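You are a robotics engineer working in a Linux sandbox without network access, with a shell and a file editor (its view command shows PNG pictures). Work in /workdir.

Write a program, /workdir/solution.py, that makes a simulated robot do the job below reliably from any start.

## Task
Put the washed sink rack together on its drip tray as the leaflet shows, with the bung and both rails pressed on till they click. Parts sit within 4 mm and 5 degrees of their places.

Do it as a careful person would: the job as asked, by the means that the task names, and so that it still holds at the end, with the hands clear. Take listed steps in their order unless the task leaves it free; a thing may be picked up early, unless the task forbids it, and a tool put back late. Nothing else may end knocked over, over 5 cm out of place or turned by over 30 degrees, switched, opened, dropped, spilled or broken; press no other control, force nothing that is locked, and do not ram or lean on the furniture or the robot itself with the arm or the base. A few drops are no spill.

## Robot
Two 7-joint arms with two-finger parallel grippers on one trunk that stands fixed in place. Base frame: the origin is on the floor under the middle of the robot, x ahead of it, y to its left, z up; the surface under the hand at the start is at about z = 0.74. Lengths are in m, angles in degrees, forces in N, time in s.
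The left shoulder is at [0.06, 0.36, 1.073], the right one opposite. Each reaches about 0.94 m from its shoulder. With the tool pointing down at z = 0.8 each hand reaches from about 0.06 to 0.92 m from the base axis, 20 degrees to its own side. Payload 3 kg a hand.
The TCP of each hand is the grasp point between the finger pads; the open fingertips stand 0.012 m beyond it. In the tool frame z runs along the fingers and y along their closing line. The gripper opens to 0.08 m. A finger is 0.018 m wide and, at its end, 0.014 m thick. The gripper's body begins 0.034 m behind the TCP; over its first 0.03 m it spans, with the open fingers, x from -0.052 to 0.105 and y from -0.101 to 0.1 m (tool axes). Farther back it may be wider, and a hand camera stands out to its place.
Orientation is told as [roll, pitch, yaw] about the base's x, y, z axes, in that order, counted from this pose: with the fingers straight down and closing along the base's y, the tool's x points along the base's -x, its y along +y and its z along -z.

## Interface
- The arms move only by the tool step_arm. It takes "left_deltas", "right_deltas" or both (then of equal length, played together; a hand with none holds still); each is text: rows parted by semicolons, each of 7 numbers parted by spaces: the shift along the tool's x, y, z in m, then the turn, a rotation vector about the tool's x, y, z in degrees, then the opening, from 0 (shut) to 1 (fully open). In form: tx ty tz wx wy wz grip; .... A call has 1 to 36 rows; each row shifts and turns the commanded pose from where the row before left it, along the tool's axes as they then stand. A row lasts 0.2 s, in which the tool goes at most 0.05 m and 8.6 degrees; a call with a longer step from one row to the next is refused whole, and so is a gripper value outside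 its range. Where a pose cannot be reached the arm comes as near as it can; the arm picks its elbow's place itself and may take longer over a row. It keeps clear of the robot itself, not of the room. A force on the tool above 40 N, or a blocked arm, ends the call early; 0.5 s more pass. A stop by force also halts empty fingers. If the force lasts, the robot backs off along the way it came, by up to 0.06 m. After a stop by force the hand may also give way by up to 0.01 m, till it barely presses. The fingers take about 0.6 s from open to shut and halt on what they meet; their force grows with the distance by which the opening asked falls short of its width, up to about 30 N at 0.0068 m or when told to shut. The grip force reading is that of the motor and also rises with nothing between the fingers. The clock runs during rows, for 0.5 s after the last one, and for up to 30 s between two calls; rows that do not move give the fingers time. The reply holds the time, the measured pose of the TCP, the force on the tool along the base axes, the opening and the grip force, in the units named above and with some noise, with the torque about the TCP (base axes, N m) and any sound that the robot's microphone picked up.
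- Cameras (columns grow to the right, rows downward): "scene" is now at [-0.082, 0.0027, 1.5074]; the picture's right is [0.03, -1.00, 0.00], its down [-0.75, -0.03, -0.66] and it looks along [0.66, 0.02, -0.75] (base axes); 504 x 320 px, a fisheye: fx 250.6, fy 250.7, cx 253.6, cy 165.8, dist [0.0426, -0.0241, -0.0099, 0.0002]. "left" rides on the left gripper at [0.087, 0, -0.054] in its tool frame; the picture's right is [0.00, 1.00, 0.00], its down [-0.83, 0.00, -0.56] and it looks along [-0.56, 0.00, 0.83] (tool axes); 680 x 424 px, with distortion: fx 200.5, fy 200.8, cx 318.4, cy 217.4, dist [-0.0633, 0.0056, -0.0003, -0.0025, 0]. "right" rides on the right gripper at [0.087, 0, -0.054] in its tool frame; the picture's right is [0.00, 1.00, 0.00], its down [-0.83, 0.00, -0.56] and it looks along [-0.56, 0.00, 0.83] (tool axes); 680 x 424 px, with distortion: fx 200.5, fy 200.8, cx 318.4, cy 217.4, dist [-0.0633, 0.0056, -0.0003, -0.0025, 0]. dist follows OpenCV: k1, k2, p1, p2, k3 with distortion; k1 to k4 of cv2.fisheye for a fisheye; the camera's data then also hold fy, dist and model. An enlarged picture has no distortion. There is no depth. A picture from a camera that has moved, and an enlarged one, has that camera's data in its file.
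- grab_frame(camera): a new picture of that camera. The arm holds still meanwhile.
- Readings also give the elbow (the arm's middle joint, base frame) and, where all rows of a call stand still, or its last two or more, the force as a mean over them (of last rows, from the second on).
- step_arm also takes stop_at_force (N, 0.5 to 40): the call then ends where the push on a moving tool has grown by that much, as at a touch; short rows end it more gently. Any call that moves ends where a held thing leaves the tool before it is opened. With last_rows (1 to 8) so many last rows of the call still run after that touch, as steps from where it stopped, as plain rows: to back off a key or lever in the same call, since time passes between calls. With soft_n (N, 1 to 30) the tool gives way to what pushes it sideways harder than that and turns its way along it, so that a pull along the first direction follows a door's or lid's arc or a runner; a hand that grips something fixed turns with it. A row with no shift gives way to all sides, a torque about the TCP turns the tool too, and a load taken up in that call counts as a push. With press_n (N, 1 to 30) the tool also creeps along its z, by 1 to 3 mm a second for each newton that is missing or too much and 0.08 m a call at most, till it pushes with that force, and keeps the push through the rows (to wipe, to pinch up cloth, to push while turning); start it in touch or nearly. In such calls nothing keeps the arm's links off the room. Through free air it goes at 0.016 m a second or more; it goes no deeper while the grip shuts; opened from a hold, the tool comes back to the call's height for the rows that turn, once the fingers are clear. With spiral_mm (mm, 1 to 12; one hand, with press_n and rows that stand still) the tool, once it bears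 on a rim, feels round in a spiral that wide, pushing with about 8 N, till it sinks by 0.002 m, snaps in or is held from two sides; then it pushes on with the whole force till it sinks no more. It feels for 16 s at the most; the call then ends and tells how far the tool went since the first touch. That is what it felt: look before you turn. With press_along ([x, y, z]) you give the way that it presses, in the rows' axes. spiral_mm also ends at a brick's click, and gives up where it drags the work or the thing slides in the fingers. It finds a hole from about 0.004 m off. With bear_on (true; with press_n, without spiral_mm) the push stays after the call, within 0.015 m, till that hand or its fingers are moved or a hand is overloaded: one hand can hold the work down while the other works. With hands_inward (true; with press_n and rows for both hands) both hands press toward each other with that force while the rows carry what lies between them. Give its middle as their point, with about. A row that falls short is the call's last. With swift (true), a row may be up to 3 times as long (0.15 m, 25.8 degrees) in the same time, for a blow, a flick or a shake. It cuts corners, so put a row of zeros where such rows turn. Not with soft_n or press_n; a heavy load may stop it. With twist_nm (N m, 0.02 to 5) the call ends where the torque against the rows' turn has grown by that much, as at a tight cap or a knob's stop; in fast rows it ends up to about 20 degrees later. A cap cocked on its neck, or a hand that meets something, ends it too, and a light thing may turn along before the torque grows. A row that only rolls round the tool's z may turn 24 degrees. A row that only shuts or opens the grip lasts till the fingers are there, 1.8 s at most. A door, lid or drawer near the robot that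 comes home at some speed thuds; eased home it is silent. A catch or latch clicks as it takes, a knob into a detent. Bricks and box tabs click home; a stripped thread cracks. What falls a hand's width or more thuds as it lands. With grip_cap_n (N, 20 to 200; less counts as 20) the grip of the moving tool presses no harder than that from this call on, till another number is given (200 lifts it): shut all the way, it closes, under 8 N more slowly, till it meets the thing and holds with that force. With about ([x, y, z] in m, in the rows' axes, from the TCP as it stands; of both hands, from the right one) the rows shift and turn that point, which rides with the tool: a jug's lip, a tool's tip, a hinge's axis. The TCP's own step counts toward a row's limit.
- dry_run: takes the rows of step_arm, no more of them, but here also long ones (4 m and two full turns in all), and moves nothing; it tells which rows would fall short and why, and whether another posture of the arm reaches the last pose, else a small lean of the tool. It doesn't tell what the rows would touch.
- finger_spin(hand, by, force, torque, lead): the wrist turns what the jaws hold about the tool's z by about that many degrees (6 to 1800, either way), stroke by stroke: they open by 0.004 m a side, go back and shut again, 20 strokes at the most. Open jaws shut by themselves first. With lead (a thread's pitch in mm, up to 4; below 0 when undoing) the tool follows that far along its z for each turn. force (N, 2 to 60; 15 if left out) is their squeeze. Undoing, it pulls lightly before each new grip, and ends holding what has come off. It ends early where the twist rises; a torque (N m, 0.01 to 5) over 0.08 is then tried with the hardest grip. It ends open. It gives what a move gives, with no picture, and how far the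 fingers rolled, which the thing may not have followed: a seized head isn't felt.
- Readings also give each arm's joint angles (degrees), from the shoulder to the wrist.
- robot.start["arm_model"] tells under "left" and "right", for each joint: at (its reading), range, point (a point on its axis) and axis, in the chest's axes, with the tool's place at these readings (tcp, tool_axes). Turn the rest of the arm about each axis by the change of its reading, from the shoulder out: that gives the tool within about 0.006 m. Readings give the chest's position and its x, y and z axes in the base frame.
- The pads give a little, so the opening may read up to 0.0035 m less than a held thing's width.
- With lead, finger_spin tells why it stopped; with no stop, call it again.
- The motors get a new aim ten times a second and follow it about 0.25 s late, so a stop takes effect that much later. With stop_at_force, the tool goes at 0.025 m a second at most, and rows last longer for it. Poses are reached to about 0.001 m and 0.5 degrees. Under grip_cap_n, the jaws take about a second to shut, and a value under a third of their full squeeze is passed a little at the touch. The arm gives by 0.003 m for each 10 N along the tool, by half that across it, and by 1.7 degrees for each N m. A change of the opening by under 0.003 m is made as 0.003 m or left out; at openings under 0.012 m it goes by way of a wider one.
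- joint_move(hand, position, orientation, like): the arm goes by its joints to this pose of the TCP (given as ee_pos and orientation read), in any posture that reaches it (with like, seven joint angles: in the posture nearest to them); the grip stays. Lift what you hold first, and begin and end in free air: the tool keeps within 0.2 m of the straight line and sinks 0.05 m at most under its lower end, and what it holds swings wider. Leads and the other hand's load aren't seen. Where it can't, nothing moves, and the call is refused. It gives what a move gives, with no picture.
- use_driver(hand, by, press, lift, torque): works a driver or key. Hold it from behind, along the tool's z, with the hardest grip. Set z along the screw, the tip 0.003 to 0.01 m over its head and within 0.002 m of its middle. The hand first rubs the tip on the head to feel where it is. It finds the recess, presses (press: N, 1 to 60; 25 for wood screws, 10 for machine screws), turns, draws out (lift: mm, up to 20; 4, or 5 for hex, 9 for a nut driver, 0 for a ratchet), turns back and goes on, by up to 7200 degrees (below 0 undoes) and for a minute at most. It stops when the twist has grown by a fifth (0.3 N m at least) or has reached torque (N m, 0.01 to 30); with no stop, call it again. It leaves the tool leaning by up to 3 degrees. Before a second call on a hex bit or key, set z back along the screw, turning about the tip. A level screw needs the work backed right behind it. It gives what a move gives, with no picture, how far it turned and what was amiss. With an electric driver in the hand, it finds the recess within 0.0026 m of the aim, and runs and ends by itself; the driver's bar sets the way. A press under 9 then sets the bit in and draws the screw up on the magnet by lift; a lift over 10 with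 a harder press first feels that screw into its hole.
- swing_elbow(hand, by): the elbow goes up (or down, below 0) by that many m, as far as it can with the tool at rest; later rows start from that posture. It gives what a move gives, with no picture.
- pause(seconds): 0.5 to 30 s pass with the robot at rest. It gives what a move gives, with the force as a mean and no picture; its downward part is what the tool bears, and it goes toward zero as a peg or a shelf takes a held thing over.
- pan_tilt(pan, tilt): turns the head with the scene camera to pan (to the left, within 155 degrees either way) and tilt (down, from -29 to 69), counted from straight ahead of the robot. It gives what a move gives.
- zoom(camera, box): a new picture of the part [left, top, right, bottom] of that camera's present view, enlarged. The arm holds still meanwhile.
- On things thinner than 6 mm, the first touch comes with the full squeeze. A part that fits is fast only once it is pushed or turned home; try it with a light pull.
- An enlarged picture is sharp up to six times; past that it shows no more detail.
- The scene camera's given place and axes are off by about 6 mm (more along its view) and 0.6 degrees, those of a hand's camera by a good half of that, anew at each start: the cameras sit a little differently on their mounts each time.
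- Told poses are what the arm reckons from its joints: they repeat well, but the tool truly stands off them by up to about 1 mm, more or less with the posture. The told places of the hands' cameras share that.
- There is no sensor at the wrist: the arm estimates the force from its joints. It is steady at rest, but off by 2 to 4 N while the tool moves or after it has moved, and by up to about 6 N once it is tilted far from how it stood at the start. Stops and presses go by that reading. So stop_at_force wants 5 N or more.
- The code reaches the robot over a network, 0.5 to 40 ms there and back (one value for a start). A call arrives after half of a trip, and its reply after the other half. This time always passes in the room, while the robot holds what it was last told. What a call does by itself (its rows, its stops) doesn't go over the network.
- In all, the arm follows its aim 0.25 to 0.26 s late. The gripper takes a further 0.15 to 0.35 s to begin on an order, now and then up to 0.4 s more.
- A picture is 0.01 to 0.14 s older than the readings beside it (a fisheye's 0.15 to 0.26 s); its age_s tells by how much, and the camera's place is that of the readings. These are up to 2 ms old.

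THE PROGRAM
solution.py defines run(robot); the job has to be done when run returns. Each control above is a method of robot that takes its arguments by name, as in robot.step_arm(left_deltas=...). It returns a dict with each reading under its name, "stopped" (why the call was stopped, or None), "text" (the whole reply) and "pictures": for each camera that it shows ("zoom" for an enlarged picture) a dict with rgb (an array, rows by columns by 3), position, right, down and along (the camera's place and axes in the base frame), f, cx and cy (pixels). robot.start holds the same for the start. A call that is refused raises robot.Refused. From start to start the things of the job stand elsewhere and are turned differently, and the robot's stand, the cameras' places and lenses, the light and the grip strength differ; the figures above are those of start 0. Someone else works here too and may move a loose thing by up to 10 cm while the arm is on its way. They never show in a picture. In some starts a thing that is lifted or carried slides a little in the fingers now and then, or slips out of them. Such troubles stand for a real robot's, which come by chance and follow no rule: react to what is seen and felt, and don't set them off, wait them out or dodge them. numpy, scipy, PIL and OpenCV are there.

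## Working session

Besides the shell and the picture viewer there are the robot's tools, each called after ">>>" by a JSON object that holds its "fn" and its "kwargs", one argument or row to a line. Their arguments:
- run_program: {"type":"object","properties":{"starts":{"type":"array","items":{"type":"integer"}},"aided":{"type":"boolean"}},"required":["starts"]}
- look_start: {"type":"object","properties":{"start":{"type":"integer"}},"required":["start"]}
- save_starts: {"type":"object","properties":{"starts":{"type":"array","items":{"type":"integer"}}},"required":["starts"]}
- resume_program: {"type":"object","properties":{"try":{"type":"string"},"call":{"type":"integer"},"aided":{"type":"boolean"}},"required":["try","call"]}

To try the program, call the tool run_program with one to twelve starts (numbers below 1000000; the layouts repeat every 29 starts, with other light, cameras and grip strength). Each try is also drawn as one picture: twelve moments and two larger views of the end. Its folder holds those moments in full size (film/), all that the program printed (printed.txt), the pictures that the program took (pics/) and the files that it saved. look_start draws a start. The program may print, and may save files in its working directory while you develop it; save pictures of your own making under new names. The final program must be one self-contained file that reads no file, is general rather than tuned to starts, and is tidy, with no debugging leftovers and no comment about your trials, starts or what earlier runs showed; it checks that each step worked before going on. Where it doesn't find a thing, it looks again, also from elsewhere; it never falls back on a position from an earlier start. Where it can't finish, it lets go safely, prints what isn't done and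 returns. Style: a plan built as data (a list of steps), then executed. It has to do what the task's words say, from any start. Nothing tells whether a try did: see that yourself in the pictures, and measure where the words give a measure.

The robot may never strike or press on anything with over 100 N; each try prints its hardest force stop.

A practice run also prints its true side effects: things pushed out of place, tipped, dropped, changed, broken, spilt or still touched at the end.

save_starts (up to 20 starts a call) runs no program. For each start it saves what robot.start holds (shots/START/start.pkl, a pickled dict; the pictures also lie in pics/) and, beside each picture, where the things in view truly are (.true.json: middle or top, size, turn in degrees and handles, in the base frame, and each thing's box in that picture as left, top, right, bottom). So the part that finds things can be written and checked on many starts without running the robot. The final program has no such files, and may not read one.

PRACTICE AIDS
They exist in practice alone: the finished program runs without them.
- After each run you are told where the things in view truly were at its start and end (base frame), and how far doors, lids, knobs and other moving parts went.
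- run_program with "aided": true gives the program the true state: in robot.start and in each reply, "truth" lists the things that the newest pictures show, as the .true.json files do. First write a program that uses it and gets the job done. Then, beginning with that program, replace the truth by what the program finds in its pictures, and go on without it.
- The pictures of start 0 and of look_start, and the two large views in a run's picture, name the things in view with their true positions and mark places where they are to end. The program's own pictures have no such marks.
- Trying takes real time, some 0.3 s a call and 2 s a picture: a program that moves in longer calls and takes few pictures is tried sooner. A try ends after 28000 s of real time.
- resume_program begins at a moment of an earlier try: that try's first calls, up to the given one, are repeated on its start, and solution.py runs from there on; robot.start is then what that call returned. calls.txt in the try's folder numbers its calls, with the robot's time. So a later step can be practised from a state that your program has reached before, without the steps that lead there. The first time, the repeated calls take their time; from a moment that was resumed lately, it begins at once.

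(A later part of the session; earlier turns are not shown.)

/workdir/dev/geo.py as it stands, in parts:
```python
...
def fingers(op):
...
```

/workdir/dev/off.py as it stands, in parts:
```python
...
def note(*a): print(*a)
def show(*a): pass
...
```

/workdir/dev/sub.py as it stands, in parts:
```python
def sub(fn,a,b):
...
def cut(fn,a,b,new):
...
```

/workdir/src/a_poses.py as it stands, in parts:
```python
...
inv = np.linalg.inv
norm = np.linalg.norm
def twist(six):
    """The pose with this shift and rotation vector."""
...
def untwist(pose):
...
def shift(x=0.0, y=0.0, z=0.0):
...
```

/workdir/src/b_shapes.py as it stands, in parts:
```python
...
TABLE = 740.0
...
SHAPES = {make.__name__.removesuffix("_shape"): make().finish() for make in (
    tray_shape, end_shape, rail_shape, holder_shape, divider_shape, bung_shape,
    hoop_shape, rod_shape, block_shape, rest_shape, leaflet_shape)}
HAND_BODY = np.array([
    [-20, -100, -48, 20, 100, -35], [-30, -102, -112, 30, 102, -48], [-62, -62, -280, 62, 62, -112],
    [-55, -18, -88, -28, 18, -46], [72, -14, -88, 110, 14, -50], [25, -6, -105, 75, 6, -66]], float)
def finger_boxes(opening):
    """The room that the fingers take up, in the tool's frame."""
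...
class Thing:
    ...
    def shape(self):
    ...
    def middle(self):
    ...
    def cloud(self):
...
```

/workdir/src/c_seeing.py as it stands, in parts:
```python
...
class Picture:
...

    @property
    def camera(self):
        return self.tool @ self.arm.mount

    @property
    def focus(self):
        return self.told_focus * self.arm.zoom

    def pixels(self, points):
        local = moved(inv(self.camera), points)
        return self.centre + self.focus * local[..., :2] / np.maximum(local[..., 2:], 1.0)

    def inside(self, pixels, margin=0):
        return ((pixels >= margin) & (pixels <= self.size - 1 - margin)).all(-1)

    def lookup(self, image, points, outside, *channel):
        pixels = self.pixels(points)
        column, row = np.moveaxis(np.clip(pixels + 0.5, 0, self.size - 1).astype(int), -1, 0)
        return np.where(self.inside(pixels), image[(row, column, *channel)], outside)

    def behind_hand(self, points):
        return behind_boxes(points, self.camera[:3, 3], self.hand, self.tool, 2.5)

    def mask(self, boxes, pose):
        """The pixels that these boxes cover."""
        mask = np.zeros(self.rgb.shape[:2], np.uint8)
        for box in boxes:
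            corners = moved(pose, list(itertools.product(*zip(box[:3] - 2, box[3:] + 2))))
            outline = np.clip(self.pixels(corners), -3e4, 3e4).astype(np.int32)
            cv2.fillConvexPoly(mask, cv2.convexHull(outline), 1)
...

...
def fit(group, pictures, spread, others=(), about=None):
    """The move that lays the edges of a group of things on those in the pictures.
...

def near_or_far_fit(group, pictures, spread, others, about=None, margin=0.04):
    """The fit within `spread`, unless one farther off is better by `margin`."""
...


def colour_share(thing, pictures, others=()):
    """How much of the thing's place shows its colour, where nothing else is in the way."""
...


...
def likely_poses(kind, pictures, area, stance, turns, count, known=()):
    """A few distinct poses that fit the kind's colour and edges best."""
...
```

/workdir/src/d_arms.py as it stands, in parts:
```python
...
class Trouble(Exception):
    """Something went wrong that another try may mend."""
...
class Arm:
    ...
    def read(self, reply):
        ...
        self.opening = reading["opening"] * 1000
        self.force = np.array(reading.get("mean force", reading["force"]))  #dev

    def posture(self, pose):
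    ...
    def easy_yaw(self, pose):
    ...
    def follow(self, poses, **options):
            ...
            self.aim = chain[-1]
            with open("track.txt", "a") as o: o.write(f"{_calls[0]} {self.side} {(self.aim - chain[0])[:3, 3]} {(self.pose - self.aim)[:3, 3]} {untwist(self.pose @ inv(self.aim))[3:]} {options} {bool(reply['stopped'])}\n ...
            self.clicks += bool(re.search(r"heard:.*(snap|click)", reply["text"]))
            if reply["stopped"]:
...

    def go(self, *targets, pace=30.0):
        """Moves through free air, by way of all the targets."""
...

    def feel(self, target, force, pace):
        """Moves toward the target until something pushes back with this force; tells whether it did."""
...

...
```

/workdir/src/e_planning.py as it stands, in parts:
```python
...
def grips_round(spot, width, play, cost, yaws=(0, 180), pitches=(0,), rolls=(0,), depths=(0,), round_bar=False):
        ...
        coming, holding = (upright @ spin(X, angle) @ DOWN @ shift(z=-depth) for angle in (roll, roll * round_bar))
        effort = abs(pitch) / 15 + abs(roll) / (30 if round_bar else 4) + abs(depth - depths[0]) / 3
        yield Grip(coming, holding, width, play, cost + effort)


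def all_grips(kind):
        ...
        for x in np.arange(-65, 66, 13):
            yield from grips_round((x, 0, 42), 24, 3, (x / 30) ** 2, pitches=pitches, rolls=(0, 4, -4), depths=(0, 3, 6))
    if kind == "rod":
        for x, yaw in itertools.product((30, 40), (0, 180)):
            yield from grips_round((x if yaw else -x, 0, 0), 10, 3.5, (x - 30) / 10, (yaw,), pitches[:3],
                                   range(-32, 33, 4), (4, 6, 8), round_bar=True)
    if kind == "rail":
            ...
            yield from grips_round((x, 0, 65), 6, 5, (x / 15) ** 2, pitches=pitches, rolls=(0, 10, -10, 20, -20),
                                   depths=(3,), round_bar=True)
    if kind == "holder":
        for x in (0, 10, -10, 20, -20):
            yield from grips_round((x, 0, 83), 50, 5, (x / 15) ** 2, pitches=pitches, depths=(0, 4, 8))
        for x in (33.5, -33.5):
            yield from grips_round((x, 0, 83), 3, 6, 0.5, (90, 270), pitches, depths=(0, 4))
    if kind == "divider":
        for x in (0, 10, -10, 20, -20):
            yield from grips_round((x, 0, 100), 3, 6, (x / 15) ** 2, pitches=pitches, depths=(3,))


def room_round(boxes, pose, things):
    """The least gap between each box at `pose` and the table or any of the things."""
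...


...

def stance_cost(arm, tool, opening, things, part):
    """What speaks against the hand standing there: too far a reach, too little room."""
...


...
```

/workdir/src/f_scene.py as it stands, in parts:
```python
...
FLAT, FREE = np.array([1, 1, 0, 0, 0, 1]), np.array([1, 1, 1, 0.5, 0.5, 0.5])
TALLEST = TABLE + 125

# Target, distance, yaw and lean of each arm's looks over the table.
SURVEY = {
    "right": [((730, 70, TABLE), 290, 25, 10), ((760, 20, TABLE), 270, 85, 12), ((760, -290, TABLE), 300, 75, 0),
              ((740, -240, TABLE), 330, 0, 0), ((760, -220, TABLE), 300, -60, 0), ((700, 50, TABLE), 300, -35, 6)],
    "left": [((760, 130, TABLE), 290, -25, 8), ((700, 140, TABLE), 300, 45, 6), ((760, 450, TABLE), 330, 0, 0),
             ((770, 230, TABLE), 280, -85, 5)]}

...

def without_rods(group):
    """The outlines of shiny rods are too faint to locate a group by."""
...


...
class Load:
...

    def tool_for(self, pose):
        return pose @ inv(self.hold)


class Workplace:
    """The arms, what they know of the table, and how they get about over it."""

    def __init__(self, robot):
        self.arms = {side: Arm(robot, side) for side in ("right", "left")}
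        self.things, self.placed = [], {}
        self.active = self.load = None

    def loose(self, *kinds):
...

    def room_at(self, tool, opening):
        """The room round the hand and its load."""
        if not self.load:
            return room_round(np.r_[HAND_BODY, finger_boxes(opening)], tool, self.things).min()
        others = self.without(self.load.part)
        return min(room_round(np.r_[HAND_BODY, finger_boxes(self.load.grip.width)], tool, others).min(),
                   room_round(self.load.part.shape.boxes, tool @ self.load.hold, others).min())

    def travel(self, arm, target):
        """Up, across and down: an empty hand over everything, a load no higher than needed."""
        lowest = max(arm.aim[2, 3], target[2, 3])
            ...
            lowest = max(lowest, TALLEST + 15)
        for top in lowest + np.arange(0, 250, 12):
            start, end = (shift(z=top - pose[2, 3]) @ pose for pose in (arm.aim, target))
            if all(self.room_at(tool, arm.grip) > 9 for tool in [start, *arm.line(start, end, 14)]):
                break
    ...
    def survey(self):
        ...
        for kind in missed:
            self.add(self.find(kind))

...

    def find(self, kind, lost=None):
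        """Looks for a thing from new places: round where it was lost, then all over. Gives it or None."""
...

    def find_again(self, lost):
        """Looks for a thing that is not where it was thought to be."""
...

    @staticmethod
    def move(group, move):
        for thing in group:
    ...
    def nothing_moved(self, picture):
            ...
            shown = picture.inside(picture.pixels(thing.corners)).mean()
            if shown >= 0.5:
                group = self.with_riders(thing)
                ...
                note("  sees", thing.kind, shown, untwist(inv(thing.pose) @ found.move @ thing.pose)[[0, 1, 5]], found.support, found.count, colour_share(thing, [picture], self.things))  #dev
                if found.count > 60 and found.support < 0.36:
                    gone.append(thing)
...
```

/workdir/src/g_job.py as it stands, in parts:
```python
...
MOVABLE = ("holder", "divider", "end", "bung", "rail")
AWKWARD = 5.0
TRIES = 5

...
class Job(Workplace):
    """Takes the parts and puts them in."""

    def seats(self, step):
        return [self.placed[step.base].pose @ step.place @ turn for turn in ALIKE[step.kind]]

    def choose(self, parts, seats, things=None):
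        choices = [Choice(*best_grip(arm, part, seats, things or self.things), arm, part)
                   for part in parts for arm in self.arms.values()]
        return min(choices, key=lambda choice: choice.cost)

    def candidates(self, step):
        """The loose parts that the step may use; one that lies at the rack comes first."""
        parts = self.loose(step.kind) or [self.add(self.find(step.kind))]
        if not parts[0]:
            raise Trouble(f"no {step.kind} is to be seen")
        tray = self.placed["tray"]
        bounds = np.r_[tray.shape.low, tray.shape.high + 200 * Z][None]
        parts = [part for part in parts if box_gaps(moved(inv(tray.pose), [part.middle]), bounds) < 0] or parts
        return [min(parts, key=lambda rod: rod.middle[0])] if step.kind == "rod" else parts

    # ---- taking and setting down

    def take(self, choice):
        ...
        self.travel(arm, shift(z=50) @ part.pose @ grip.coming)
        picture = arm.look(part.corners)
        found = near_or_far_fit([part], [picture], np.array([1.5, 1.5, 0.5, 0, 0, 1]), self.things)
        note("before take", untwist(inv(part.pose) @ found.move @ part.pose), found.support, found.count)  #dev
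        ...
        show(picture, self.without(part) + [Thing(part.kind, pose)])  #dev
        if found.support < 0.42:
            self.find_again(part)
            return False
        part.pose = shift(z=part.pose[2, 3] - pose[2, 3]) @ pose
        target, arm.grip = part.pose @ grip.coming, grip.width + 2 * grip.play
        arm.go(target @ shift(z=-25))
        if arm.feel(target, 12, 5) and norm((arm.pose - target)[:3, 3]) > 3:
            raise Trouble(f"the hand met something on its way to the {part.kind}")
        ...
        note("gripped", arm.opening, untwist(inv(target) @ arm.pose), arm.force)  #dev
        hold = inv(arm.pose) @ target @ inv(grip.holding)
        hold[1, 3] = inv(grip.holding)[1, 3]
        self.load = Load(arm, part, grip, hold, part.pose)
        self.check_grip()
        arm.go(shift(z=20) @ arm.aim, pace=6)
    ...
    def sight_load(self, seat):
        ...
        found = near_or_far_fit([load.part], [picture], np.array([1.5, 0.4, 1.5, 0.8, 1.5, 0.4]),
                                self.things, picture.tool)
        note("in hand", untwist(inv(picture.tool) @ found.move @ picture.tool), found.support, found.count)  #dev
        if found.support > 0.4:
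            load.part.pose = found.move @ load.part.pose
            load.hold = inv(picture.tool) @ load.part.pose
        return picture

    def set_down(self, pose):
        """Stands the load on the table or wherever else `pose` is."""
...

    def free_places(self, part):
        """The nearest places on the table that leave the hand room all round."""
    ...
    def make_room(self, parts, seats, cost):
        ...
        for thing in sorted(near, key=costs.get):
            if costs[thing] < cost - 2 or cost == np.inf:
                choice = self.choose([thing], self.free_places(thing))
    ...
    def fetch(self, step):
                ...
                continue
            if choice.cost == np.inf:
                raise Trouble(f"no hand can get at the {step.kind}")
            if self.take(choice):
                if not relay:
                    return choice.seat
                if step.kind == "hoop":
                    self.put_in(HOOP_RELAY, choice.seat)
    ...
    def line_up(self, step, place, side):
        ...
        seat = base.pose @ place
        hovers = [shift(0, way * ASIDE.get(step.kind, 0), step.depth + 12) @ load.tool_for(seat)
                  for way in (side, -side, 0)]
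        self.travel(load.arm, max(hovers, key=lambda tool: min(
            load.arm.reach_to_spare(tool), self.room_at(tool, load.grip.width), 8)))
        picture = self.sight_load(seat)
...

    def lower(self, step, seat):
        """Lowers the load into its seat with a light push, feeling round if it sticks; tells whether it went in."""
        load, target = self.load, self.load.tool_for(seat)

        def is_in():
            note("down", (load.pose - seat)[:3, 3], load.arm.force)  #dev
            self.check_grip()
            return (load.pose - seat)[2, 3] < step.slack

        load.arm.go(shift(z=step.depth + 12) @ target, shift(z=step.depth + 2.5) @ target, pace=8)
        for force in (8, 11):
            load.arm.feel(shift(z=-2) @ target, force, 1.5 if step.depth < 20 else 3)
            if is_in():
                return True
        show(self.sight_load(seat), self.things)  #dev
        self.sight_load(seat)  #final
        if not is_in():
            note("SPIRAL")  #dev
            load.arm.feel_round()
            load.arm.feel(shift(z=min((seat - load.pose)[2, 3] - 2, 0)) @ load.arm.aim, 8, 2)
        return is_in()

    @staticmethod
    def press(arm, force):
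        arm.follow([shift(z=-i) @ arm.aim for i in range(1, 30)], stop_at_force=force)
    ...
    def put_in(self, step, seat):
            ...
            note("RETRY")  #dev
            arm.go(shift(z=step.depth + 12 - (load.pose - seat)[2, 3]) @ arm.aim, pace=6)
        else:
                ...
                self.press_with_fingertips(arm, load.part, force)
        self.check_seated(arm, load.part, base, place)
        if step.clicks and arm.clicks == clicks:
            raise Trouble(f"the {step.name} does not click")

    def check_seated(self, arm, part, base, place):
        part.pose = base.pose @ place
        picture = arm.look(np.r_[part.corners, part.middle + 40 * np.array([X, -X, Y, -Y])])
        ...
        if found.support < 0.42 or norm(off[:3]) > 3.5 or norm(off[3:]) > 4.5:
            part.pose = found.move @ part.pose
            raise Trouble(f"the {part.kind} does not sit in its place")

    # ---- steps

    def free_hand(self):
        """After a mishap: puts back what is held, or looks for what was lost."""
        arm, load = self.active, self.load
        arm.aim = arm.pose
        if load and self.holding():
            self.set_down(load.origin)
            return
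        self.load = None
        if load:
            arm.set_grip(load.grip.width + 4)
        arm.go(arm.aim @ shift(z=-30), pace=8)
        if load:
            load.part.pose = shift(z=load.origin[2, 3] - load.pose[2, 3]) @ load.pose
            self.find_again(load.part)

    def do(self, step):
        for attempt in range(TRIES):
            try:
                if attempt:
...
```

View /tmp/m.jpg

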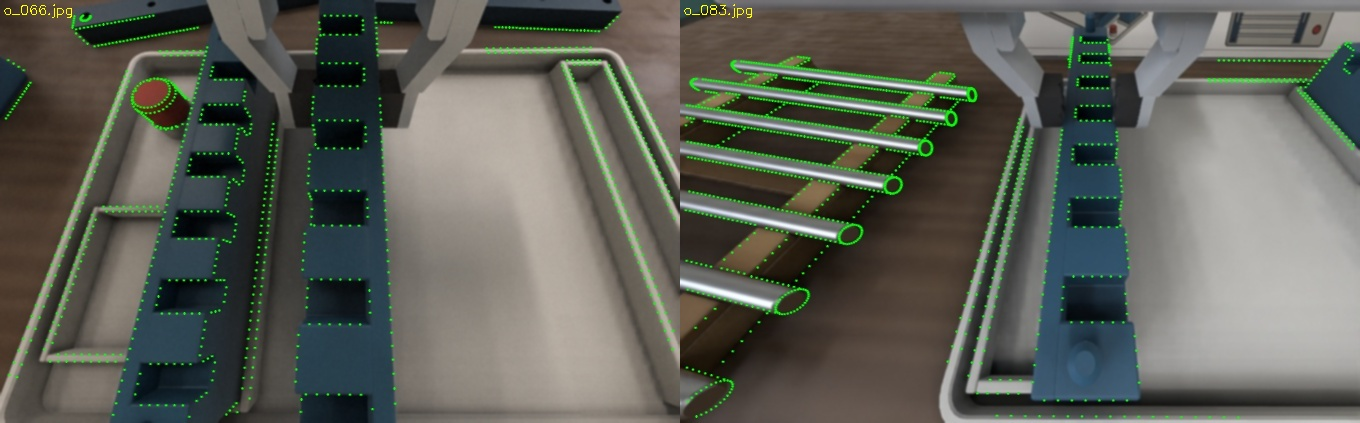

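```bash
cd /workdir && cat dev/sub.py && cp -r src old/src_run020 && python3 - <<'E'
exec(open('/workdir/dev/sub.py').read())
# ---- arms
cut('d_arms.py','    def go(self, *targets','    def feel(self','''    @property
    def miss(self):
        """How far the tool is from its aim; a turn counts as it tells at arm's length of a part."""
        six = untwist(inv(self.pose) @ self.aim)
        return max(norm(six[:3]), 1.6 * norm(six[3:]))

    def go(self, *targets, pace=30.0):
        """Moves through free air, by way of all the targets."""
        poses = [self.aim]
        for target in targets:
            poses += self.line(poses[-1], target, pace)
        self.glide(poses[1:])
        self.trim(2.0)

    def glide(self, poses):
        reply = self.follow(poses + poses[-1:] * 2)
        if reply["stopped"]:
            raise Trouble(f"the {self.side} arm was stopped: {reply['stopped']}")

    def trim(self, within):
        """Makes up for what the arm falls short of its aim, unless something is in the way."""
        for _ in range(2):
            if self.miss > within and norm(self.force) < 8:
                target, self.aim = self.aim, self.pose
                self.glide(self.line(self.aim, target))
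        if self.miss > 2.5:
            raise Trouble(f"the {self.side} arm does not get where it should")

''')
sub('d_arms.py','''        self.force = np.array(reading.get("mean force", reading["force"]))  #dev
''','''        self.force = np.array(reading.get("mean force", reading["force"]))
''')
sub('d_arms.py',"""{options} {bool(reply['stopped'])}\\n")""","""{self.opening:.1f} {self.force} {options} {bool(reply['stopped'])}\\n")""")
sub('d_arms.py',"a turn counts as it tells at arm's length of a part.","a turn counts by what it does to a part's end.")
# ---- seeing
cut('c_seeing.py','def near_or_far_fit','def colour_share','''def near_or_far_fit(group, pictures, spread, others, about=None, margin=0.04, wider=3):
    """The fit within `spread`, unless one in a wider range is better by `margin`."""
    near, far = (fit(group, pictures, spread * times, others, about) for times in (1, np.array(wider)))
    return far if far.support > near.support + margin and far.count > 0.7 * near.count else near


''')
# ---- planning
sub('e_planning.py','abs(depth - depths[0]) / 3','(depth - depths[0]) / 8')
sub('e_planning.py','rolls=(0, 4, -4), depths=(0, 3, 6))','rolls=(0, 4, -4),\n                                   depths=(-6, 0, 3, 6))')
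sub('e_planning.py','range(-32, 33, 4), (4, 6, 8)','range(-32, 33, 4), (0, 4, 6, 8)')
sub('e_planning.py','''                                   depths=(3,), round_bar=True)''','''                                   depths=(-4, 3), round_bar=True)''')
sub('e_planning.py','pitches=pitches, depths=(0, 4, 8))','pitches=pitches, depths=(-6, 0, 4, 8))')
sub('e_planning.py','pitches, depths=(0, 4))','pitches, depths=(-3, 0, 4))')
sub('e_planning.py','pitches=pitches, depths=(3,))','pitches=pitches, depths=(0, 3))')
E
sed -n 18,48p src/e_planning.py
```

```text
def sub(fn,a,b):
    fn='/workdir/'+fn; s=open(fn).read(); assert s.count(a)==1,(fn,a,s.count(a)); open(fn,'w').write(s.replace(a,b))
def cut(fn,a,b,new):
    fn='/workdir/'+fn; s=open(fn).read(); i=s.index(a); j=s.index(b,i) if b else len(s); open(fn,'w').write(s[:i]+new+s[j:])
        coming, holding = (upright @ spin(X, angle) @ DOWN @ shift(z=-depth) for angle in (roll, roll * round_bar))
        effort = abs(pitch) / 15 + abs(roll) / (30 if round_bar else 4) + abs(depth - depths[0]) / 3
        yield Grip(coming, holding, width, play, cost + effort)


def all_grips(kind):
    pitches = (0, 8, -8, 16, -16, 24, -24, 32, -32)
    if kind == "bung":
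        yield from grips_round((0, 0, 18), 26, 4, 0, range(0, 360, 10), pitches[:5], (0, 6, -6), (4.5, 7))
    if kind == "end":
        for x in np.arange(-65, 66, 13):
            yield from grips_round((x, 0, 42), 24, 3, (x / 30) ** 2, pitches=pitches, rolls=(0, 4, -4), depths=(0, 3, 6))
    if kind == "rod":
        for x, yaw in itertools.product((30, 40), (0, 180)):
            yield from grips_round((x if yaw else -x, 0, 0), 10, 3.5, (x - 30) / 10, (yaw,), pitches[:3],
                                   range(-32, 33, 4), (4, 6, 8), round_bar=True)
    if kind == "rail":
        for x, play in itertools.product(np.arange(-40, 41, 10), (4, 2.5)):
            yield from grips_round((x, 0, 7), 24, play, (x / 25) ** 2 + 4 - play, pitches=pitches[:5],
                                   rolls=(0, 4, -4, 8, -8), depths=(7, 9, 11))
    if kind == "hoop":
        for x in (0, 10, -10, 20, -20):
            yield from grips_round((x, 0, 65), 6, 5, (x / 15) ** 2, pitches=pitches, rolls=(0, 10, -10, 20, -20),
                                   depths=(3,), round_bar=True)
    if kind == "holder":
        for x in (0, 10, -10, 20, -20):
            yield from grips_round((x, 0, 83), 50, 5, (x / 15) ** 2, pitches=pitches, depths=(0, 4, 8))
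        for x in (33.5, -33.5):
            yield from grips_round((x, 0, 83), 3, 6, 0.5, (90, 270), pitches, depths=(0, 4))
    if kind == "divider":
        for x in (0, 10, -10, 20, -20):Traceback (most recent call last):
  File "<stdin>", line 3, in <module>
  File "<string>", line 4, in cut
FileNotFoundError: [Errno 2] No such file or directory: '/workdir/d_arms.py'
```

```bash
cd /workdir && python3 - <<'E'
exec(open('/workdir/dev/sub.py').read())
# ---- arms
cut('src/d_arms.py','    def go(self, *targets','    def feel(self','''    @property
    def miss(self):
        """How far the tool is from its aim; a turn counts by what it does to a part's end."""
        six = untwist(inv(self.pose) @ self.aim)
        return max(norm(six[:3]), 1.6 * norm(six[3:]))

    def go(self, *targets, pace=30.0):
        """Moves through free air, by way of all the targets."""
        poses = [self.aim]
        for target in targets:
            poses += self.line(poses[-1], target, pace)
        self.glide(poses[1:])
        self.trim(2.0)

    def glide(self, poses):
        reply = self.follow(poses + poses[-1:] * 2)
        if reply["stopped"]:
            raise Trouble(f"the {self.side} arm was stopped: {reply['stopped']}")

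    def trim(self, within):
        """Makes up for what the arm falls short of its aim, unless something is in the way."""
        for _ in range(2):
            if self.miss > within and norm(self.force) < 8:
                target, self.aim = self.aim, self.pose
                self.glide(self.line(self.aim, target))
        if self.miss > 2.5:
            raise Trouble(f"the {self.side} arm does not get where it should")

''')
sub('src/d_arms.py','''        self.force = np.array(reading.get("mean force", reading["force"]))  #dev
''','''        self.force = np.array(reading.get("mean force", reading["force"]))
''')
sub('src/d_arms.py',"""{options} {bool(reply['stopped'])}\\n")""","""{self.opening:.1f} {self.force} {options} {bool(reply['stopped'])}\\n")""")
# ---- seeing
cut('src/c_seeing.py','def near_or_far_fit','def colour_share','''def near_or_far_fit(group, pictures, spread, others, about=None, margin=0.04, wider=3):
    """The fit within `spread`, unless one in a wider range is better by `margin`."""
    near, far = (fit(group, pictures, spread * times, others, about) for times in (1, np.array(wider)))
    return far if far.support > near.support + margin and far.count > 0.7 * near.count else near


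''')
# ---- planning
P='src/e_planning.py'
sub(P,'abs(depth - depths[0]) / 3','(depth - depths[0]) / 8')
sub(P,'rolls=(0, 4, -4), depths=(0, 3, 6))','rolls=(0, 4, -4),\n                                   depths=(-6, 0, 3, 6))')
sub(P,'range(-32, 33, 4), (4, 6, 8)','range(-32, 33, 4), (0, 4, 6, 8)')
sub(P,'''                                   depths=(3,), round_bar=True)''','''                                   depths=(-4, 3), round_bar=True)''')
sub(P,'pitches=pitches, depths=(0, 4, 8))','pitches=pitches, depths=(-6, 0, 4, 8))')
sub(P,'pitches, depths=(0, 4))','pitches, depths=(-3, 0, 4))')
sub(P,'pitches=pitches, depths=(3,))','pitches=pitches, depths=(0, 3))')
# ---- scene
S='src/f_scene.py'
sub(S,'''TALLEST = TABLE + 125
''','''TALLEST = TABLE + 125

# A part may slide down this far in the fingers.
SAG = 15

# The heights over the table at which a dropped part may come to lie.
LEVELS = (2, 16, 50)
''')
sub(S,'''def without_rods(group):''','''def search_near(lost, pictures, known, dropped):
    """Where a thing has got to, or None. One that was dropped may lie on others, and askew."""
    kind, area = lost.kind, [(value - 160, value + 160) for value in lost.middle[:2]]
    guesses, offers = [lost.pose], []
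    for level in LEVELS if dropped else (0,):
        stance = shift(z=TABLE + level) @ STANCES.get(kind, np.eye(4))
        guesses += likely_poses(kind, pictures, area, stance, TURNS[kind], 3, known)
    for pose in guesses:
        thing = Thing(kind, pose)
        for spread in (np.array([3, 3, 4, 2, 2, 2]), FREE) if dropped else (3 * FLAT,):
            found = fit([thing], pictures, spread, known, shift(*thing.middle))
            thing.pose = found.move @ thing.pose
        share = colour_share(thing, pictures, known)
        note("  offer", kind, untwist(thing.pose), found.support, share, found.count)  #dev
        if found.support > 0.42 and share > 0.5 and found.count > 60 and thing.cloud[:, 2].min() > TABLE - 3:
            offers.append((found.support + share / 2, thing))
    return max(offers, key=lambda offer: offer[0])[1] if offers else None


def without_rods(group):''')
cut(S,'    def room_at(self','    def travel(self','''    def room_at(self, tool, opening):
        """The room round the hand and its load, even if that sags."""
        if not self.load:
            return room_round(np.r_[HAND_BODY, finger_boxes(opening)], tool, self.things).min()
        others, load = self.without(self.load.part), self.load
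        return min(room_round(np.r_[HAND_BODY, finger_boxes(load.grip.width)], tool, others).min(),
                   *(room_round(load.part.shape.boxes, shift(z=-sag) @ tool @ load.hold, others).min()
                     for sag in (0, SAG)))

''')
sub(S,'self.room_at(tool, arm.grip) > 9 for','self.room_at(tool, arm.grip) > 6 for')
sub(S,'lowest + np.arange(0, 250, 12)','lowest + np.arange(0, 250, 8)')
cut(S,'    def find(self, kind','    @staticmethod\n    def move','''    def find(self, kind, known):
        """Looks all over for a thing, from new places; gives it or None."""
        for nearer, arm in itertools.product((30, 70), self.arms.values()):
            thing = search(kind, self.look_all_over(arm, nearer), known)
            if thing:
                return thing
        return None

    def find_again(self, lost, dropped=False):
        """Looks for a thing that is not where it was thought to be: round that place, then all over."""
        note("LOST", lost.kind, lost.pose[:3, 3])  #dev
        group = self.with_riders(lost)
        arm, known, pictures = self.arms["left" if lost.middle[1] > 60 else "right"], self.without(*group), []
        for turns in ((45, -40), (95, 5)):
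            for turn in turns:
                pictures.append(self.look_from(arm, arm.over(lost.middle, arm.easy_yaw(lost.pose) + turn * arm.sign)))
            thing = search_near(lost, pictures, known, dropped or lost in self.dropped)
            show(pictures[-1], known + [thing] * bool(thing))  #dev
            if thing:
                break
        thing = thing or self.find(lost.kind, known)
        if not thing:
            self.things.remove(lost)
            return
        if norm(thing.middle - lost.middle) < 5:
            self.confirmed.append(lost)
        self.move(group, thing.pose @ inv(lost.pose))

''')
sub(S,'def find_again(self, lost, dropped=False):','def find_again(self, lost):')
sub(S,'dropped or lost in self.dropped','lost in self.dropped')
sub(S,'self.add(self.find(kind))','self.add(self.find(kind, self.things))')
sub(S,'''        self.things, self.placed = [], {}
        self.active''','''        self.things, self.placed = [], {}
        self.dropped, self.confirmed = [], []
        self.active''')
sub(S,'if shown >= 0.5:','if shown >= 0.25 and thing not in self.confirmed:')
sub(S,'if found.count > 60 and found.support < 0.36:','if found.count > 50 and found.support < 0.34:')
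# ---- job
J='src/g_job.py'
cut(J,'    def candidates(self','    # ---- taking','''    def candidates(self, step):
        """The loose parts that the step may use; once it has had one in hand, it keeps to that."""
        parts = self.loose(step.kind) or [self.add(self.find(step.kind, self.things))]
        if not parts[0]:
            raise Trouble(f"no {step.kind} is to be seen")
        if self.begun in parts:
            return [self.begun]
        return [min(parts, key=lambda rod: rod.middle[0])] if step.kind == "rod" else parts

''')
sub(J,'''    """Takes the parts and puts them in."""
''','''    """Takes the parts and puts them in."""

    begun = None
''')
sub(J,'''        picture = arm.look(part.corners)
        found = near_or_far_fit([part], [picture], np.array([1.5, 1.5, 0.5, 0, 0, 1]), self.things)''','''        if not self.nothing_moved(arm.look()):
            return False
        picture = arm.look(part.corners)
        found = near_or_far_fit([part], [picture], np.array([1.5, 1.5, 0.5, 0, 0, 1]), self.things)''')
sub(J,'''        hold = inv(arm.pose) @ target @ inv(grip.holding)
        hold[1, 3] = inv(grip.holding)[1, 3]
        self.load = Load(arm, part, grip, hold, part.pose)
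''','''        hold = twist(untwist(inv(arm.pose) @ target) * (1, 0, 1, 0, 1, 0)) @ inv(grip.holding)
        self.load, self.confirmed = Load(arm, part, grip, hold, part.pose), []
''')
sub(J,'''                                self.things, picture.tool)''','''                                self.things, picture.tool, wider=(3, 1, 5, 3, 3, 1))''')
sub(J,'''        if found.support > 0.4:
            load.part.pose = found.move @ load.part.pose
            load.hold = inv(picture.tool) @ load.part.pose
        return picture
''','''        if found.support < 0.42:
            show(picture, self.things)  #dev
            raise Trouble(f"the {load.part.kind} does not lie in the fingers as it should")
        load.part.pose = found.move @ load.part.pose
        load.hold = inv(picture.tool) @ load.part.pose
        return picture
''')
cut(J,'    def set_down(self','    def free_places','''    def set_down(self, pose, look=True):
        """Stands the load on the table or wherever else `pose` is."""
        load = self.load
        self.travel(load.arm, shift(z=SAG + 15) @ load.tool_for(pose))
        if look:
            show(self.sight_load(pose), self.things)  #dev
            self.sight_load(pose)  #final
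        load.arm.go(shift(z=SAG + 12) @ load.tool_for(pose), pace=8)
        load.arm.trim(0.5)
        self.sink(pose, 2, 2.5)
        self.let_go()
        load.part.pose = pose

    def sink(self, pose, slack, pace):
        """Lowers the load toward the pose with a light push; tells whether it came within `slack` of it."""
        load = self.load
        for force in (8, 11):
            load.arm.feel(shift(z=-2) @ load.tool_for(pose), force, pace)
            note("down", (load.pose - pose)[:3, 3], load.arm.force)  #dev
            self.check_grip()
            if load.height_over(pose) < slack:
                return True
        return False

''')
sub(S,'''    def tool_for(self, pose):
        return pose @ inv(self.hold)
''','''    def tool_for(self, pose):
        return pose @ inv(self.hold)

    def height_over(self, pose):
        return (self.pose - pose)[2, 3]
''')
sub(J,'''            if choice.cost == np.inf:
                raise Trouble(f"no hand can get at the {step.kind}")
            if self.take(choice):
                if not relay:''','''            if choice.cost == np.inf:
                self.find_again(choice.part)
                raise Trouble(f"no hand can get at the {step.kind}")
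            if self.take(choice):
                self.begun = choice.part
                if not relay:''')
sub(J,'step.depth + 12) @ load.tool_for(seat)\n                  for way','step.depth + SAG + 6) @ load.tool_for(seat)\n                  for way')
sub(J,'self.room_at(tool, load.grip.width), 8)))','self.room_at(tool, load.grip.width), 4)))')
cut(J,'    def lower(self','    @staticmethod\n    def press','''    def lower(self, step, seat):
        """Lowers the load into its seat, feeling round if it sticks; tells whether it went in."""
        load, arm = self.load, self.load.arm
        arm.go(shift(z=step.depth + SAG + 6) @ load.tool_for(seat), pace=8)
        if not arm.feel(shift(z=step.depth + 3) @ load.tool_for(seat), 10, 4):
            arm.trim(0.45)
        if self.sink(seat, step.slack, 1.5 if step.depth < 20 else 3):
            return True
        sag = load.height_over(seat) - step.depth
        if sag > 2:
            note("SAGGED", sag)  #dev
            load.hold = inv(arm.pose) @ shift(z=-min(sag, SAG)) @ load.pose
            return False
        show(self.sight_load(seat), self.things)  #dev
        self.sight_load(seat)  #final
        if load.height_over(seat) > step.slack:
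            note("SPIRAL")  #dev
            arm.feel_round()
            arm.feel(shift(z=min(-load.height_over(seat) - 2, 0)) @ arm.aim, 8, 2)
            note("down", (load.pose - seat)[:3, 3], load.arm.force)  #dev
            self.check_grip()
        return load.height_over(seat) < step.slack

''')
sub(J,'shift(z=step.depth + 12 - (load.pose - seat)[2, 3]) @ arm.aim','shift(z=max(step.depth + 12 - load.height_over(seat), 5)) @ arm.aim')
sub(J,'''            part.pose = found.move @ part.pose
            raise Trouble(f"the {part.kind} does not sit''','''            part.pose = found.move @ part.pose
            self.dropped.append(part)
            raise Trouble(f"the {part.kind} does not sit''')
cut(J,'    def free_hand(self','    def do(self','''    def free_hand(self):
        """After a mishap: puts back what is held, or looks for what was lost."""
        arm, load = self.active, self.load
        if load and self.holding():
            self.set_down(load.origin, look=False)
            return
        self.load = None
        if load:
            arm.grip = load.grip.width + 4
            arm.set_grip(arm.grip)
        arm.go(arm.aim @ shift(z=-30), pace=8)
        if load:
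            load.part.pose = shift(z=load.origin[2, 3] - load.pose[2, 3]) @ load.pose
            self.dropped.append(load.part)
            self.begun = load.part
            self.find_again(load.part)

''')
sub(J,'''            arm.grip = load.grip.width + 4
            arm.set_grip(arm.grip)
''','''            arm.set_grip(load.grip.width + 4)
''')
E
cat dev/t_plan.py
```

```text
# dry planning on true layouts: parts are teleported
exec(open('/workdir/dev/off.py').read())
class R: start=pickle.load(open(f'/workdir/shots/0/start.pkl','rb'))
def layout(s):
    T=truth(s); tray=Thing('tray',shift(775,100,TABLE)); of=lambda k:[t for t in T if t.kind==k]
    rods=sorted(of('rod'),key=lambda t:t.pose[0,3]); hoops=of('hoop')
    T+=[tray,Thing('leaflet',shift(985,60,TABLE)@spin(Y,25))]
    if len(rods)==7: T.append(Thing('rest',shift(z=-19)@rods[3].pose@spin(Z,-90)))
    if len(hoops)==2: p=hoops[0].pose.copy(); p[:3,3]=(hoops[0].pose[:3,3]+hoops[1].pose[:3,3])/2-4*Z; T.append(Thing('block',p))
    return T,tray,rods,of
class Dry(Job):
    def take(s,c):
        a,g,t=c.arm,c.grip,c.part; o=s.without(t); pk=t.pose@g.coming; pl=c.seat@g.holding
        if c.cost>THR: print('  ',t.kind,a.side,'cost %.1f'%c.cost,'at',g.coming[:3,3].round(),'pick',a.posture(pk)[3:].round(),'reach %.0f room %.1f'%(a.reach_to_spare(pk),hand_room(pk,g.width+2*g.play,o,t)),'| place',a.posture(pl)[3:].round(),'reach %.0f room %.1f'%(a.reach_to_spare(pl),hand_room(pl,g.width+3,o,Thing(t.kind,c.seat))))
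        s.load=Load(a,t,g,inv(g.holding),t.pose); s.route.append(t.kind[:2]+a.side[0].upper()); return True
    def set_down(s,p): s.load.part.pose=p; s.load=None; s.route.append('>%d,%d'%tuple(p[:2,3]))
    def put_in(s,step,p): s.load.part.pose=p; s.load=None
    def free_hand(s): raise SystemError
    def find(s,*a): return None
if __name__=='__main__':
  THR=float(sys.argv[1])
  for s in map(int,sys.argv[2:]):
    T,tray,rods,of=layout(s); j=Dry(R); j.things=T; j.placed={'tray':tray}; j.route=[]; t0=time.time()
    for st in PLAN:
        if st.base not in j.placed: continue
        try: j.do(st)
        except SystemError: pass
    print('start',s,len(T),' '.join(x for x in j.route if x!='roL'),round(time.time()-t0))
```

```bash
cd /workdir && python3 - <<'E'
exec(open('/workdir/dev/sub.py').read())
J='src/g_job.py'
sub(J,'''        self.check_seated(arm, load.part, base, place)
        if step.clicks and arm.clicks == clicks:
            raise Trouble(f"the {step.name} does not click")
''','''        seated = self.sits(arm, load.part, base, place)
        if step.clicks and arm.clicks > clicks:
            load.part.pose = base.pose @ place
        elif step.clicks or not seated:
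            self.dropped.append(load.part)
            raise Trouble(f"the {step.name} does not {'click' if seated else 'sit in its place'}")
''')
sub(J,'''    def check_seated(self, arm, part, base, place):
''','''    def sits(self, arm, part, base, place):
        """Looks whether the part is in its place; if not, notes where it is."""
''')
sub(J,'''            self.dropped.append(part)
            raise Trouble(f"the {part.kind} does not sit in its place")
''','''            return False
        return True
''')
sub('dev/t_plan.py',"    def find(s,*a): return None","    def find(s,*a): return None\n    def find_again(s,*a): return None")
E
(python3 dev/t_plan.py 3.5 0 1 2 3 4 5 6 7 8 9 > /tmp/a.txt 2>&1 & python3 dev/t_plan.py 3.5 10 11 12 13 14 15 16 17 18 19 > /tmp/b.txt 2>&1; wait); cat /tmp/a.txt /tmp/b.txt | cut -c1-190
```

```text
Still running in the background as job /tmp/bash_jobs.1000/cbe05d0d00d9 (pid 3897).
```

```bash
cd /workdir && cat /tmp/a.txt /tmp/b.txt | cut -c1-190; top -bn1 | head -12
```

```text
make room holder 5.527159099150051 2.22351405609563 0.03265811731400089
   hoop right cost 4.0 at [-8.  0. 62.] pick [  7.   4. -32.   0.] reach 12 room 5.6 | place [  0.  -0. -32.   0.] reach 77 room 10.0
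   hoop right cost 3.9 at [-8.  0. 62.] pick [  7.   4. -32.   0.] reach 11 room 10.0 | place [  0.  -0. -32.   0.] reach 77 room 10.0
start 0 20 buR enR hoR >560,-370 enR >775,80 enL raL raL hoR hoL hoR hoR diR 124
start 1 20 buR enR enR >775,80 enL raL raL hoR hoL hoR hoR diR 81
   end right cost 3.5 at [26.  0. 42.] pick [172.  -2. -16.   0.] reach 41 room 7.4 | place [180.  -0. -16.   0.] reach 12 room 10.0
   end right cost 3.6 at [27.  0. 48.] pick [176.  -1.  -8.   0.] reach 30 room 7.6 | place [180.  -0.  -8.   0.] reach 15 room 5.3
start 2 20 buR enR enR >775,65 enL raL raL hoR hoL hoR hoR diR 91
make room holder 6.365037769620121 3.4519813967843724 0.04526534846816831
start 3 20 buR enR enR >775,80 enL raL raL hoR hoL hoR >710,-460 hoR hoR diR 93
start 4 20 buR enR enR >775,80 enL raL raL hoR hoL hoR hoR diR 76
start 5 20 buR enR enR >775,80 enL raL raL hoR hoL hoR hoR diR 82
start 6 20 buR enR enR >775,80 enL raL raL hoR hoL hoR hoR diR 80
make room holder 5.0061237570820545 0.5454566768502676 0.02037098359069479
   rail left cost 4.1 at [33. -0. 18.] pick [-74. -15.  -4.   0.] reach 132 room 4.5 | place [ -0.  -0. -16.   0.] reach 79 room 5.1
start 7 20 hoR >650,-460 buR enR enR >775,80 enL raL raL hoR hoL hoR hoR diR 105
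make room holder inf 0.5842419613510585 0.21480617757333387
   rod left cost 4.7 at [-30.   4.   7.] pick [ 92.   1. -28.   0.] reach 7 room 3.2 | place [-90.  -0. -36.   0.] reach 122 room 7.4
start 8 20 hoR >560,-490 buR enR enR >775,80 enL raL raL hoR hoL hoR hoR diR 103
   end right cost 4.9 at [-11.   0.  48.] pick [173.  -2. -16.   0.] reach 35 room 9.0 | place [180.  -0. -16.   0.] reach 2 room 5.3
start 9 20 buR enR enR >775,65 enL raL raL hoR hoL hoR hoR diR 81
top - 05:30:59 up  2:53,  0 users,  load average: 1.38, 1.75, 1.37
Tasks: 84 total, 2 running, 82 sleep, 0 d-sleep, 0 stopped, 0 zombie
%Cpu(s): 50.0 us,  0.0 sy,  0.0 ni, 47.6 id,  2.4 wa,  0.0 hi,  0.0 si,  0.0 st 
MiB Mem :   3984.7 total,   3579.1 free,    387.7 used,    241.3 buff/cache     
MiB Swap:      0.0 total,      0.0 free,      0.0 used.   3597.0 avail Mem 

  PID USER      PR  NI    VIRT    RES    SHR S  %CPU  %MEM     TIME+ COMMAND
 3902 agent     20   0  502484 105300  52504 R 103.7   2.6  16:24.31 python3.13
    1 root      10 -10   66268  13512   9996 S   0.0   0.3   0:35.14 process_a+
    2 root      20   0       0      0      0 S   0.0   0.0   0:00.00 kthreadd
    3 root      20   0       0      0      0 S   0.0   0.0   0:00.00 pool_work+
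    4 root       0 -20       0      0      0 I   0.0   0.0   0:00.00 kworker/R+
```

```bash
cd /workdir && cat /tmp/b.txt | cut -c1-190; kill -- -$(cat /tmp/bash_jobs.1000/cbe05d0d00d9/pid) 2>/dev/null; python3 -m cProfile -s cumtime dev/t_plan.py 9 5 | head -30 | cut -c1-150
```

```text
start 5 20 buR enR enR >775,80 enL raL raL hoR hoL hoR hoR diR 89
         53036343 function calls (52986098 primitive calls) in 90.368 seconds

   Ordered by: cumulative time

   ncalls  tottime  percall  cumtime  percall filename:lineno(function)
    518/1    0.057    0.000   90.392   90.392 {built-in method builtins.exec}
        1    0.000    0.000   90.392   90.392 t_plan.py:1(<module>)
       16    0.000    0.000   88.990    5.562 <string>:1525(do)
       16    0.000    0.000   88.990    5.562 <string>:1373(fetch)
       24    0.002    0.000   88.987    3.708 <string>:1245(choose)
       60    0.544    0.009   88.984    1.483 <string>:906(best_grip)
    65872    0.406    0.000   64.212    0.001 <string>:897(stance_cost)
259004/224952    0.127    0.000   42.374    0.000 {built-in method builtins.min}
    51078    0.155    0.000   42.268    0.001 <string>:902(<genexpr>)
    34052    0.268    0.000   41.412    0.001 <string>:891(hand_room)
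    68104    9.823    0.000   40.576    0.001 <string>:876(room_round)
   444843    0.276    0.000   21.855    0.000 {built-in method builtins.sorted}
    82404    0.035    0.000   21.570    0.000 <string>:846(all_grips)
    82788    0.656    0.000   21.535    0.000 <string>:837(grips_round)
   131744    1.518    0.000   20.497    0.000 <string>:716(reach_to_spare)
   147490    2.577    0.000   19.992    0.000 <string>:705(posture)
  1483071    6.549    0.000   19.360    0.000 <string>:25(twist)
   329524    4.447    0.000   16.882    0.000 <string>:41(spin)
  4250972   14.276    0.000   14.276    0.000 {method 'reduce' of 'numpy.ufunc' objects}
  1006055    0.574    0.000   12.793    0.000 <string>:37(shift)
   247032    0.874    0.000   11.277    0.000 <string>:841(<genexpr>)
    87494    3.532    0.000    9.590    0.000 <string>:71(box_gaps)
   148258    2.411    0.000    7.979    0.000 numeric.py:1556(cross)
  1483071    7.809    0.000    7.809    0.000 {Rodrigues}
```

```bash
cd /workdir && python3 - <<'E'
exec(open('/workdir/dev/sub.py').read())
P='src/e_planning.py'
sub(P,'def all_grips(kind):','def grips_on(kind):')
sub(P,'def room_round(boxes','''GRIPS = {kind: sorted(grips_on(kind), key=lambda grip: grip.cost) for kind in SHAPES}


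def room_round(boxes''')
cut(P,'def stance_cost(',None,'''def stance_cost(arm, tool, opening, things, part, limit):
    """What speaks against the hand standing there: too far a reach, too little room. Infinite from `limit` on."""
    cost = 0
    for rise in (0, 30):
        reach = arm.reach_to_spare(shift(z=rise) @ tool)
        cost = max(cost, 2 * np.exp(-reach / 8) if reach > 0 else np.inf)
        if cost >= limit:
            return np.inf
    for_reach = cost
    for back in (0, 20):
        room = hand_room(tool @ shift(z=-back), opening, things, part)
        cost = max(cost, for_reach + 8 * np.exp(-room / 1.5) if room > -1 else np.inf)
        if cost >= limit:
            return np.inf
    return cost


def best_grip(arm, part, seats, things, limit):
    """The cheapest way under `limit` to take the part and set it on one of the seats: cost, grip, seat."""
    best, things, tried = (limit, None, None), [thing for thing in things if thing is not part], {}

    def best_seat(grip):
        """Grips that hold the part alike are judged once."""
        key = grip.holding.tobytes()
        if key not in tried:
            tried[key] = best[0] - grip.cost, None
            for seat in sorted(seats, key=lambda seat: (seat @ grip.holding)[2, 2]):
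                tool = seat @ grip.holding
                cost = np.degrees(np.arccos(np.clip(-tool[2, 2], -1, 1))) / 40
                if cost < tried[key][0]:
                    cost += stance_cost(arm, tool, grip.width + 3, things, Thing(part.kind, seat), tried[key][0] - cost)
                    tried[key] = min(tried[key], (cost, seat), key=lambda entry: entry[0])
        return tried[key]

    for grip in GRIPS[part.kind]:
        allowed = best[0] - grip.cost - tried.get(grip.holding.tobytes(), (0,))[0]
        if allowed > 0.02:
            cost = stance_cost(arm, part.pose @ grip.coming, grip.width + 2 * grip.play, things, part, allowed)
            if cost < allowed:
                setting, seat = best_seat(grip)
                if seat is not None and grip.cost + cost + setting < best[0]:
                    best = grip.cost + cost + setting, grip, seat
    return best
''')
J='src/g_job.py'
cut(J,'    def choose(self','    def candidates','''    def choose(self, parts, seats, things=None):
        best = Choice(HOPELESS, None, None, None, parts[0])
        for part in parts:
            for arm in sorted(self.arms.values(), key=lambda arm: norm(arm.shoulder - part.middle)):
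                cost, grip, seat = best_grip(arm, part, seats, things or self.things, best.cost)
                best = Choice(cost, grip, seat, arm, part) if grip else best
        return best

''')
sub(J,'AWKWARD = 5.0\n','AWKWARD, HOPELESS = 5.5, 25.0\n')
sub(J,'or cost == np.inf:','or cost == HOPELESS:')
sub(J,'if choice.cost == np.inf:','if choice.cost == HOPELESS:')
E
time python3 dev/t_plan.py 3.5 5 8; (timeout 500 python3 -u dev/t_plan.py 3.5 10 11 12 13 14 > /tmp/a.txt 2>&1 & timeout 500 python3 -u dev/t_plan.py 3.5 15 16 17 18 19 > /tmp/b.txt 2>&1; wait); cat /tmp/a.txt /tmp/b.txt | cut -c1-190
```

```text
start 5 20 buR enR enR >775,80 enL raL raL hoR hoL hoR hoR diR 31
make room holder 25.0 0.584241961351055 0.21480617757333387
   rod left cost 4.7 at [-30.   4.   7.] pick [ 92.   1. -28.   0.] reach 7 room 3.2 | place [-90.  -0. -36.   0.] reach 122 room 7.4
start 8 20 hoR >560,-490 buR enR enR >775,80 enL raL raL hoR hoL hoR hoR diR 33
start 10 20 buL enR enR >775,80 enL raL raL hoR hoL hoR hoR diR 30
start 11 20 buR enR enR >775,80 enL raL raL hoR hoL hoR hoR diR 23
make room holder 6.0838160364373834 2.7703751647539168 0.020372716603195916
   rail left cost 6.8 at [-10.   1.  18.] pick [-90.  -0.  -4.   0.] reach 130 room 1.3 | place [-180.    0.    0.   -0.] reach 20 room 7.5
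start 12 20 buL hoR >680,-430 enR enR >775,80 enL raL raL hoR hoL hoR hoR diR 75
make room holder 5.57478547985126 2.7361457174172292 0.020400723167336723
start 13 20 buR enR hoR >740,-460 enL raL raL hoR hoL hoR hoR diR 34
make room holder 8.725130080646048 2.2593336162194024 0.020673003834668996
   hoop right cost 3.7 at [ 2.  1. 62.] pick [-24.   7. -30.   0.] reach 9 room 10.0 | place [  4.  21. -23.   0.] reach 79 room 10.0
start 14 20 buR enR hoR >680,-460 enR >775,80 enL raL raL hoR hoL hoR hoR diR 36
   rail left cost 3.5 at [-40.  -0.  16.] pick [-68.  -0.  -0.   0.] reach 105 room 4.2 | place [-180.    0.    0.   -0.] reach 42 room 5.5
start 15 20 buR enR enR >775,80 enL raL raL hoR hoL hoR hoR diR 31
start 16 20 buR enR enR >775,80 enL raL raL hoR hoL hoR hoR diR 22
   rail left cost 4.9 at [-40.   1.  18.] pick [-81.   1.  -4.   0.] reach 131 room 3.6 | place [-180.    0.    0.   -0.] reach 42 room 7.5
start 17 20 buR enR enR >775,80 enL raL raL hoR hoL hoR hoR diR 39
   end right cost 4.9 at [39.  0. 42.] pick [  3.   1. -24.   0.] reach 94 room 5.5 | place [  0.  -0. -24.   0.] reach 51 room 9.5
start 18 20 buR enR enR >775,80 enL raL raL hoR hoL hoR hoR diR 36
start 19 20 buL enR enR >775,80 enL raL raL hoR hoL hoR hoR diR 30
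real	1m7.641s
user	1m7.706s
sys	0m0.088s
```

```bash
cd /workdir && python3 dev/build.py 16 && python3 -m pyflakes solution.py 2>&1 | head
```

```text
python3.13: No module named pyflakes
```

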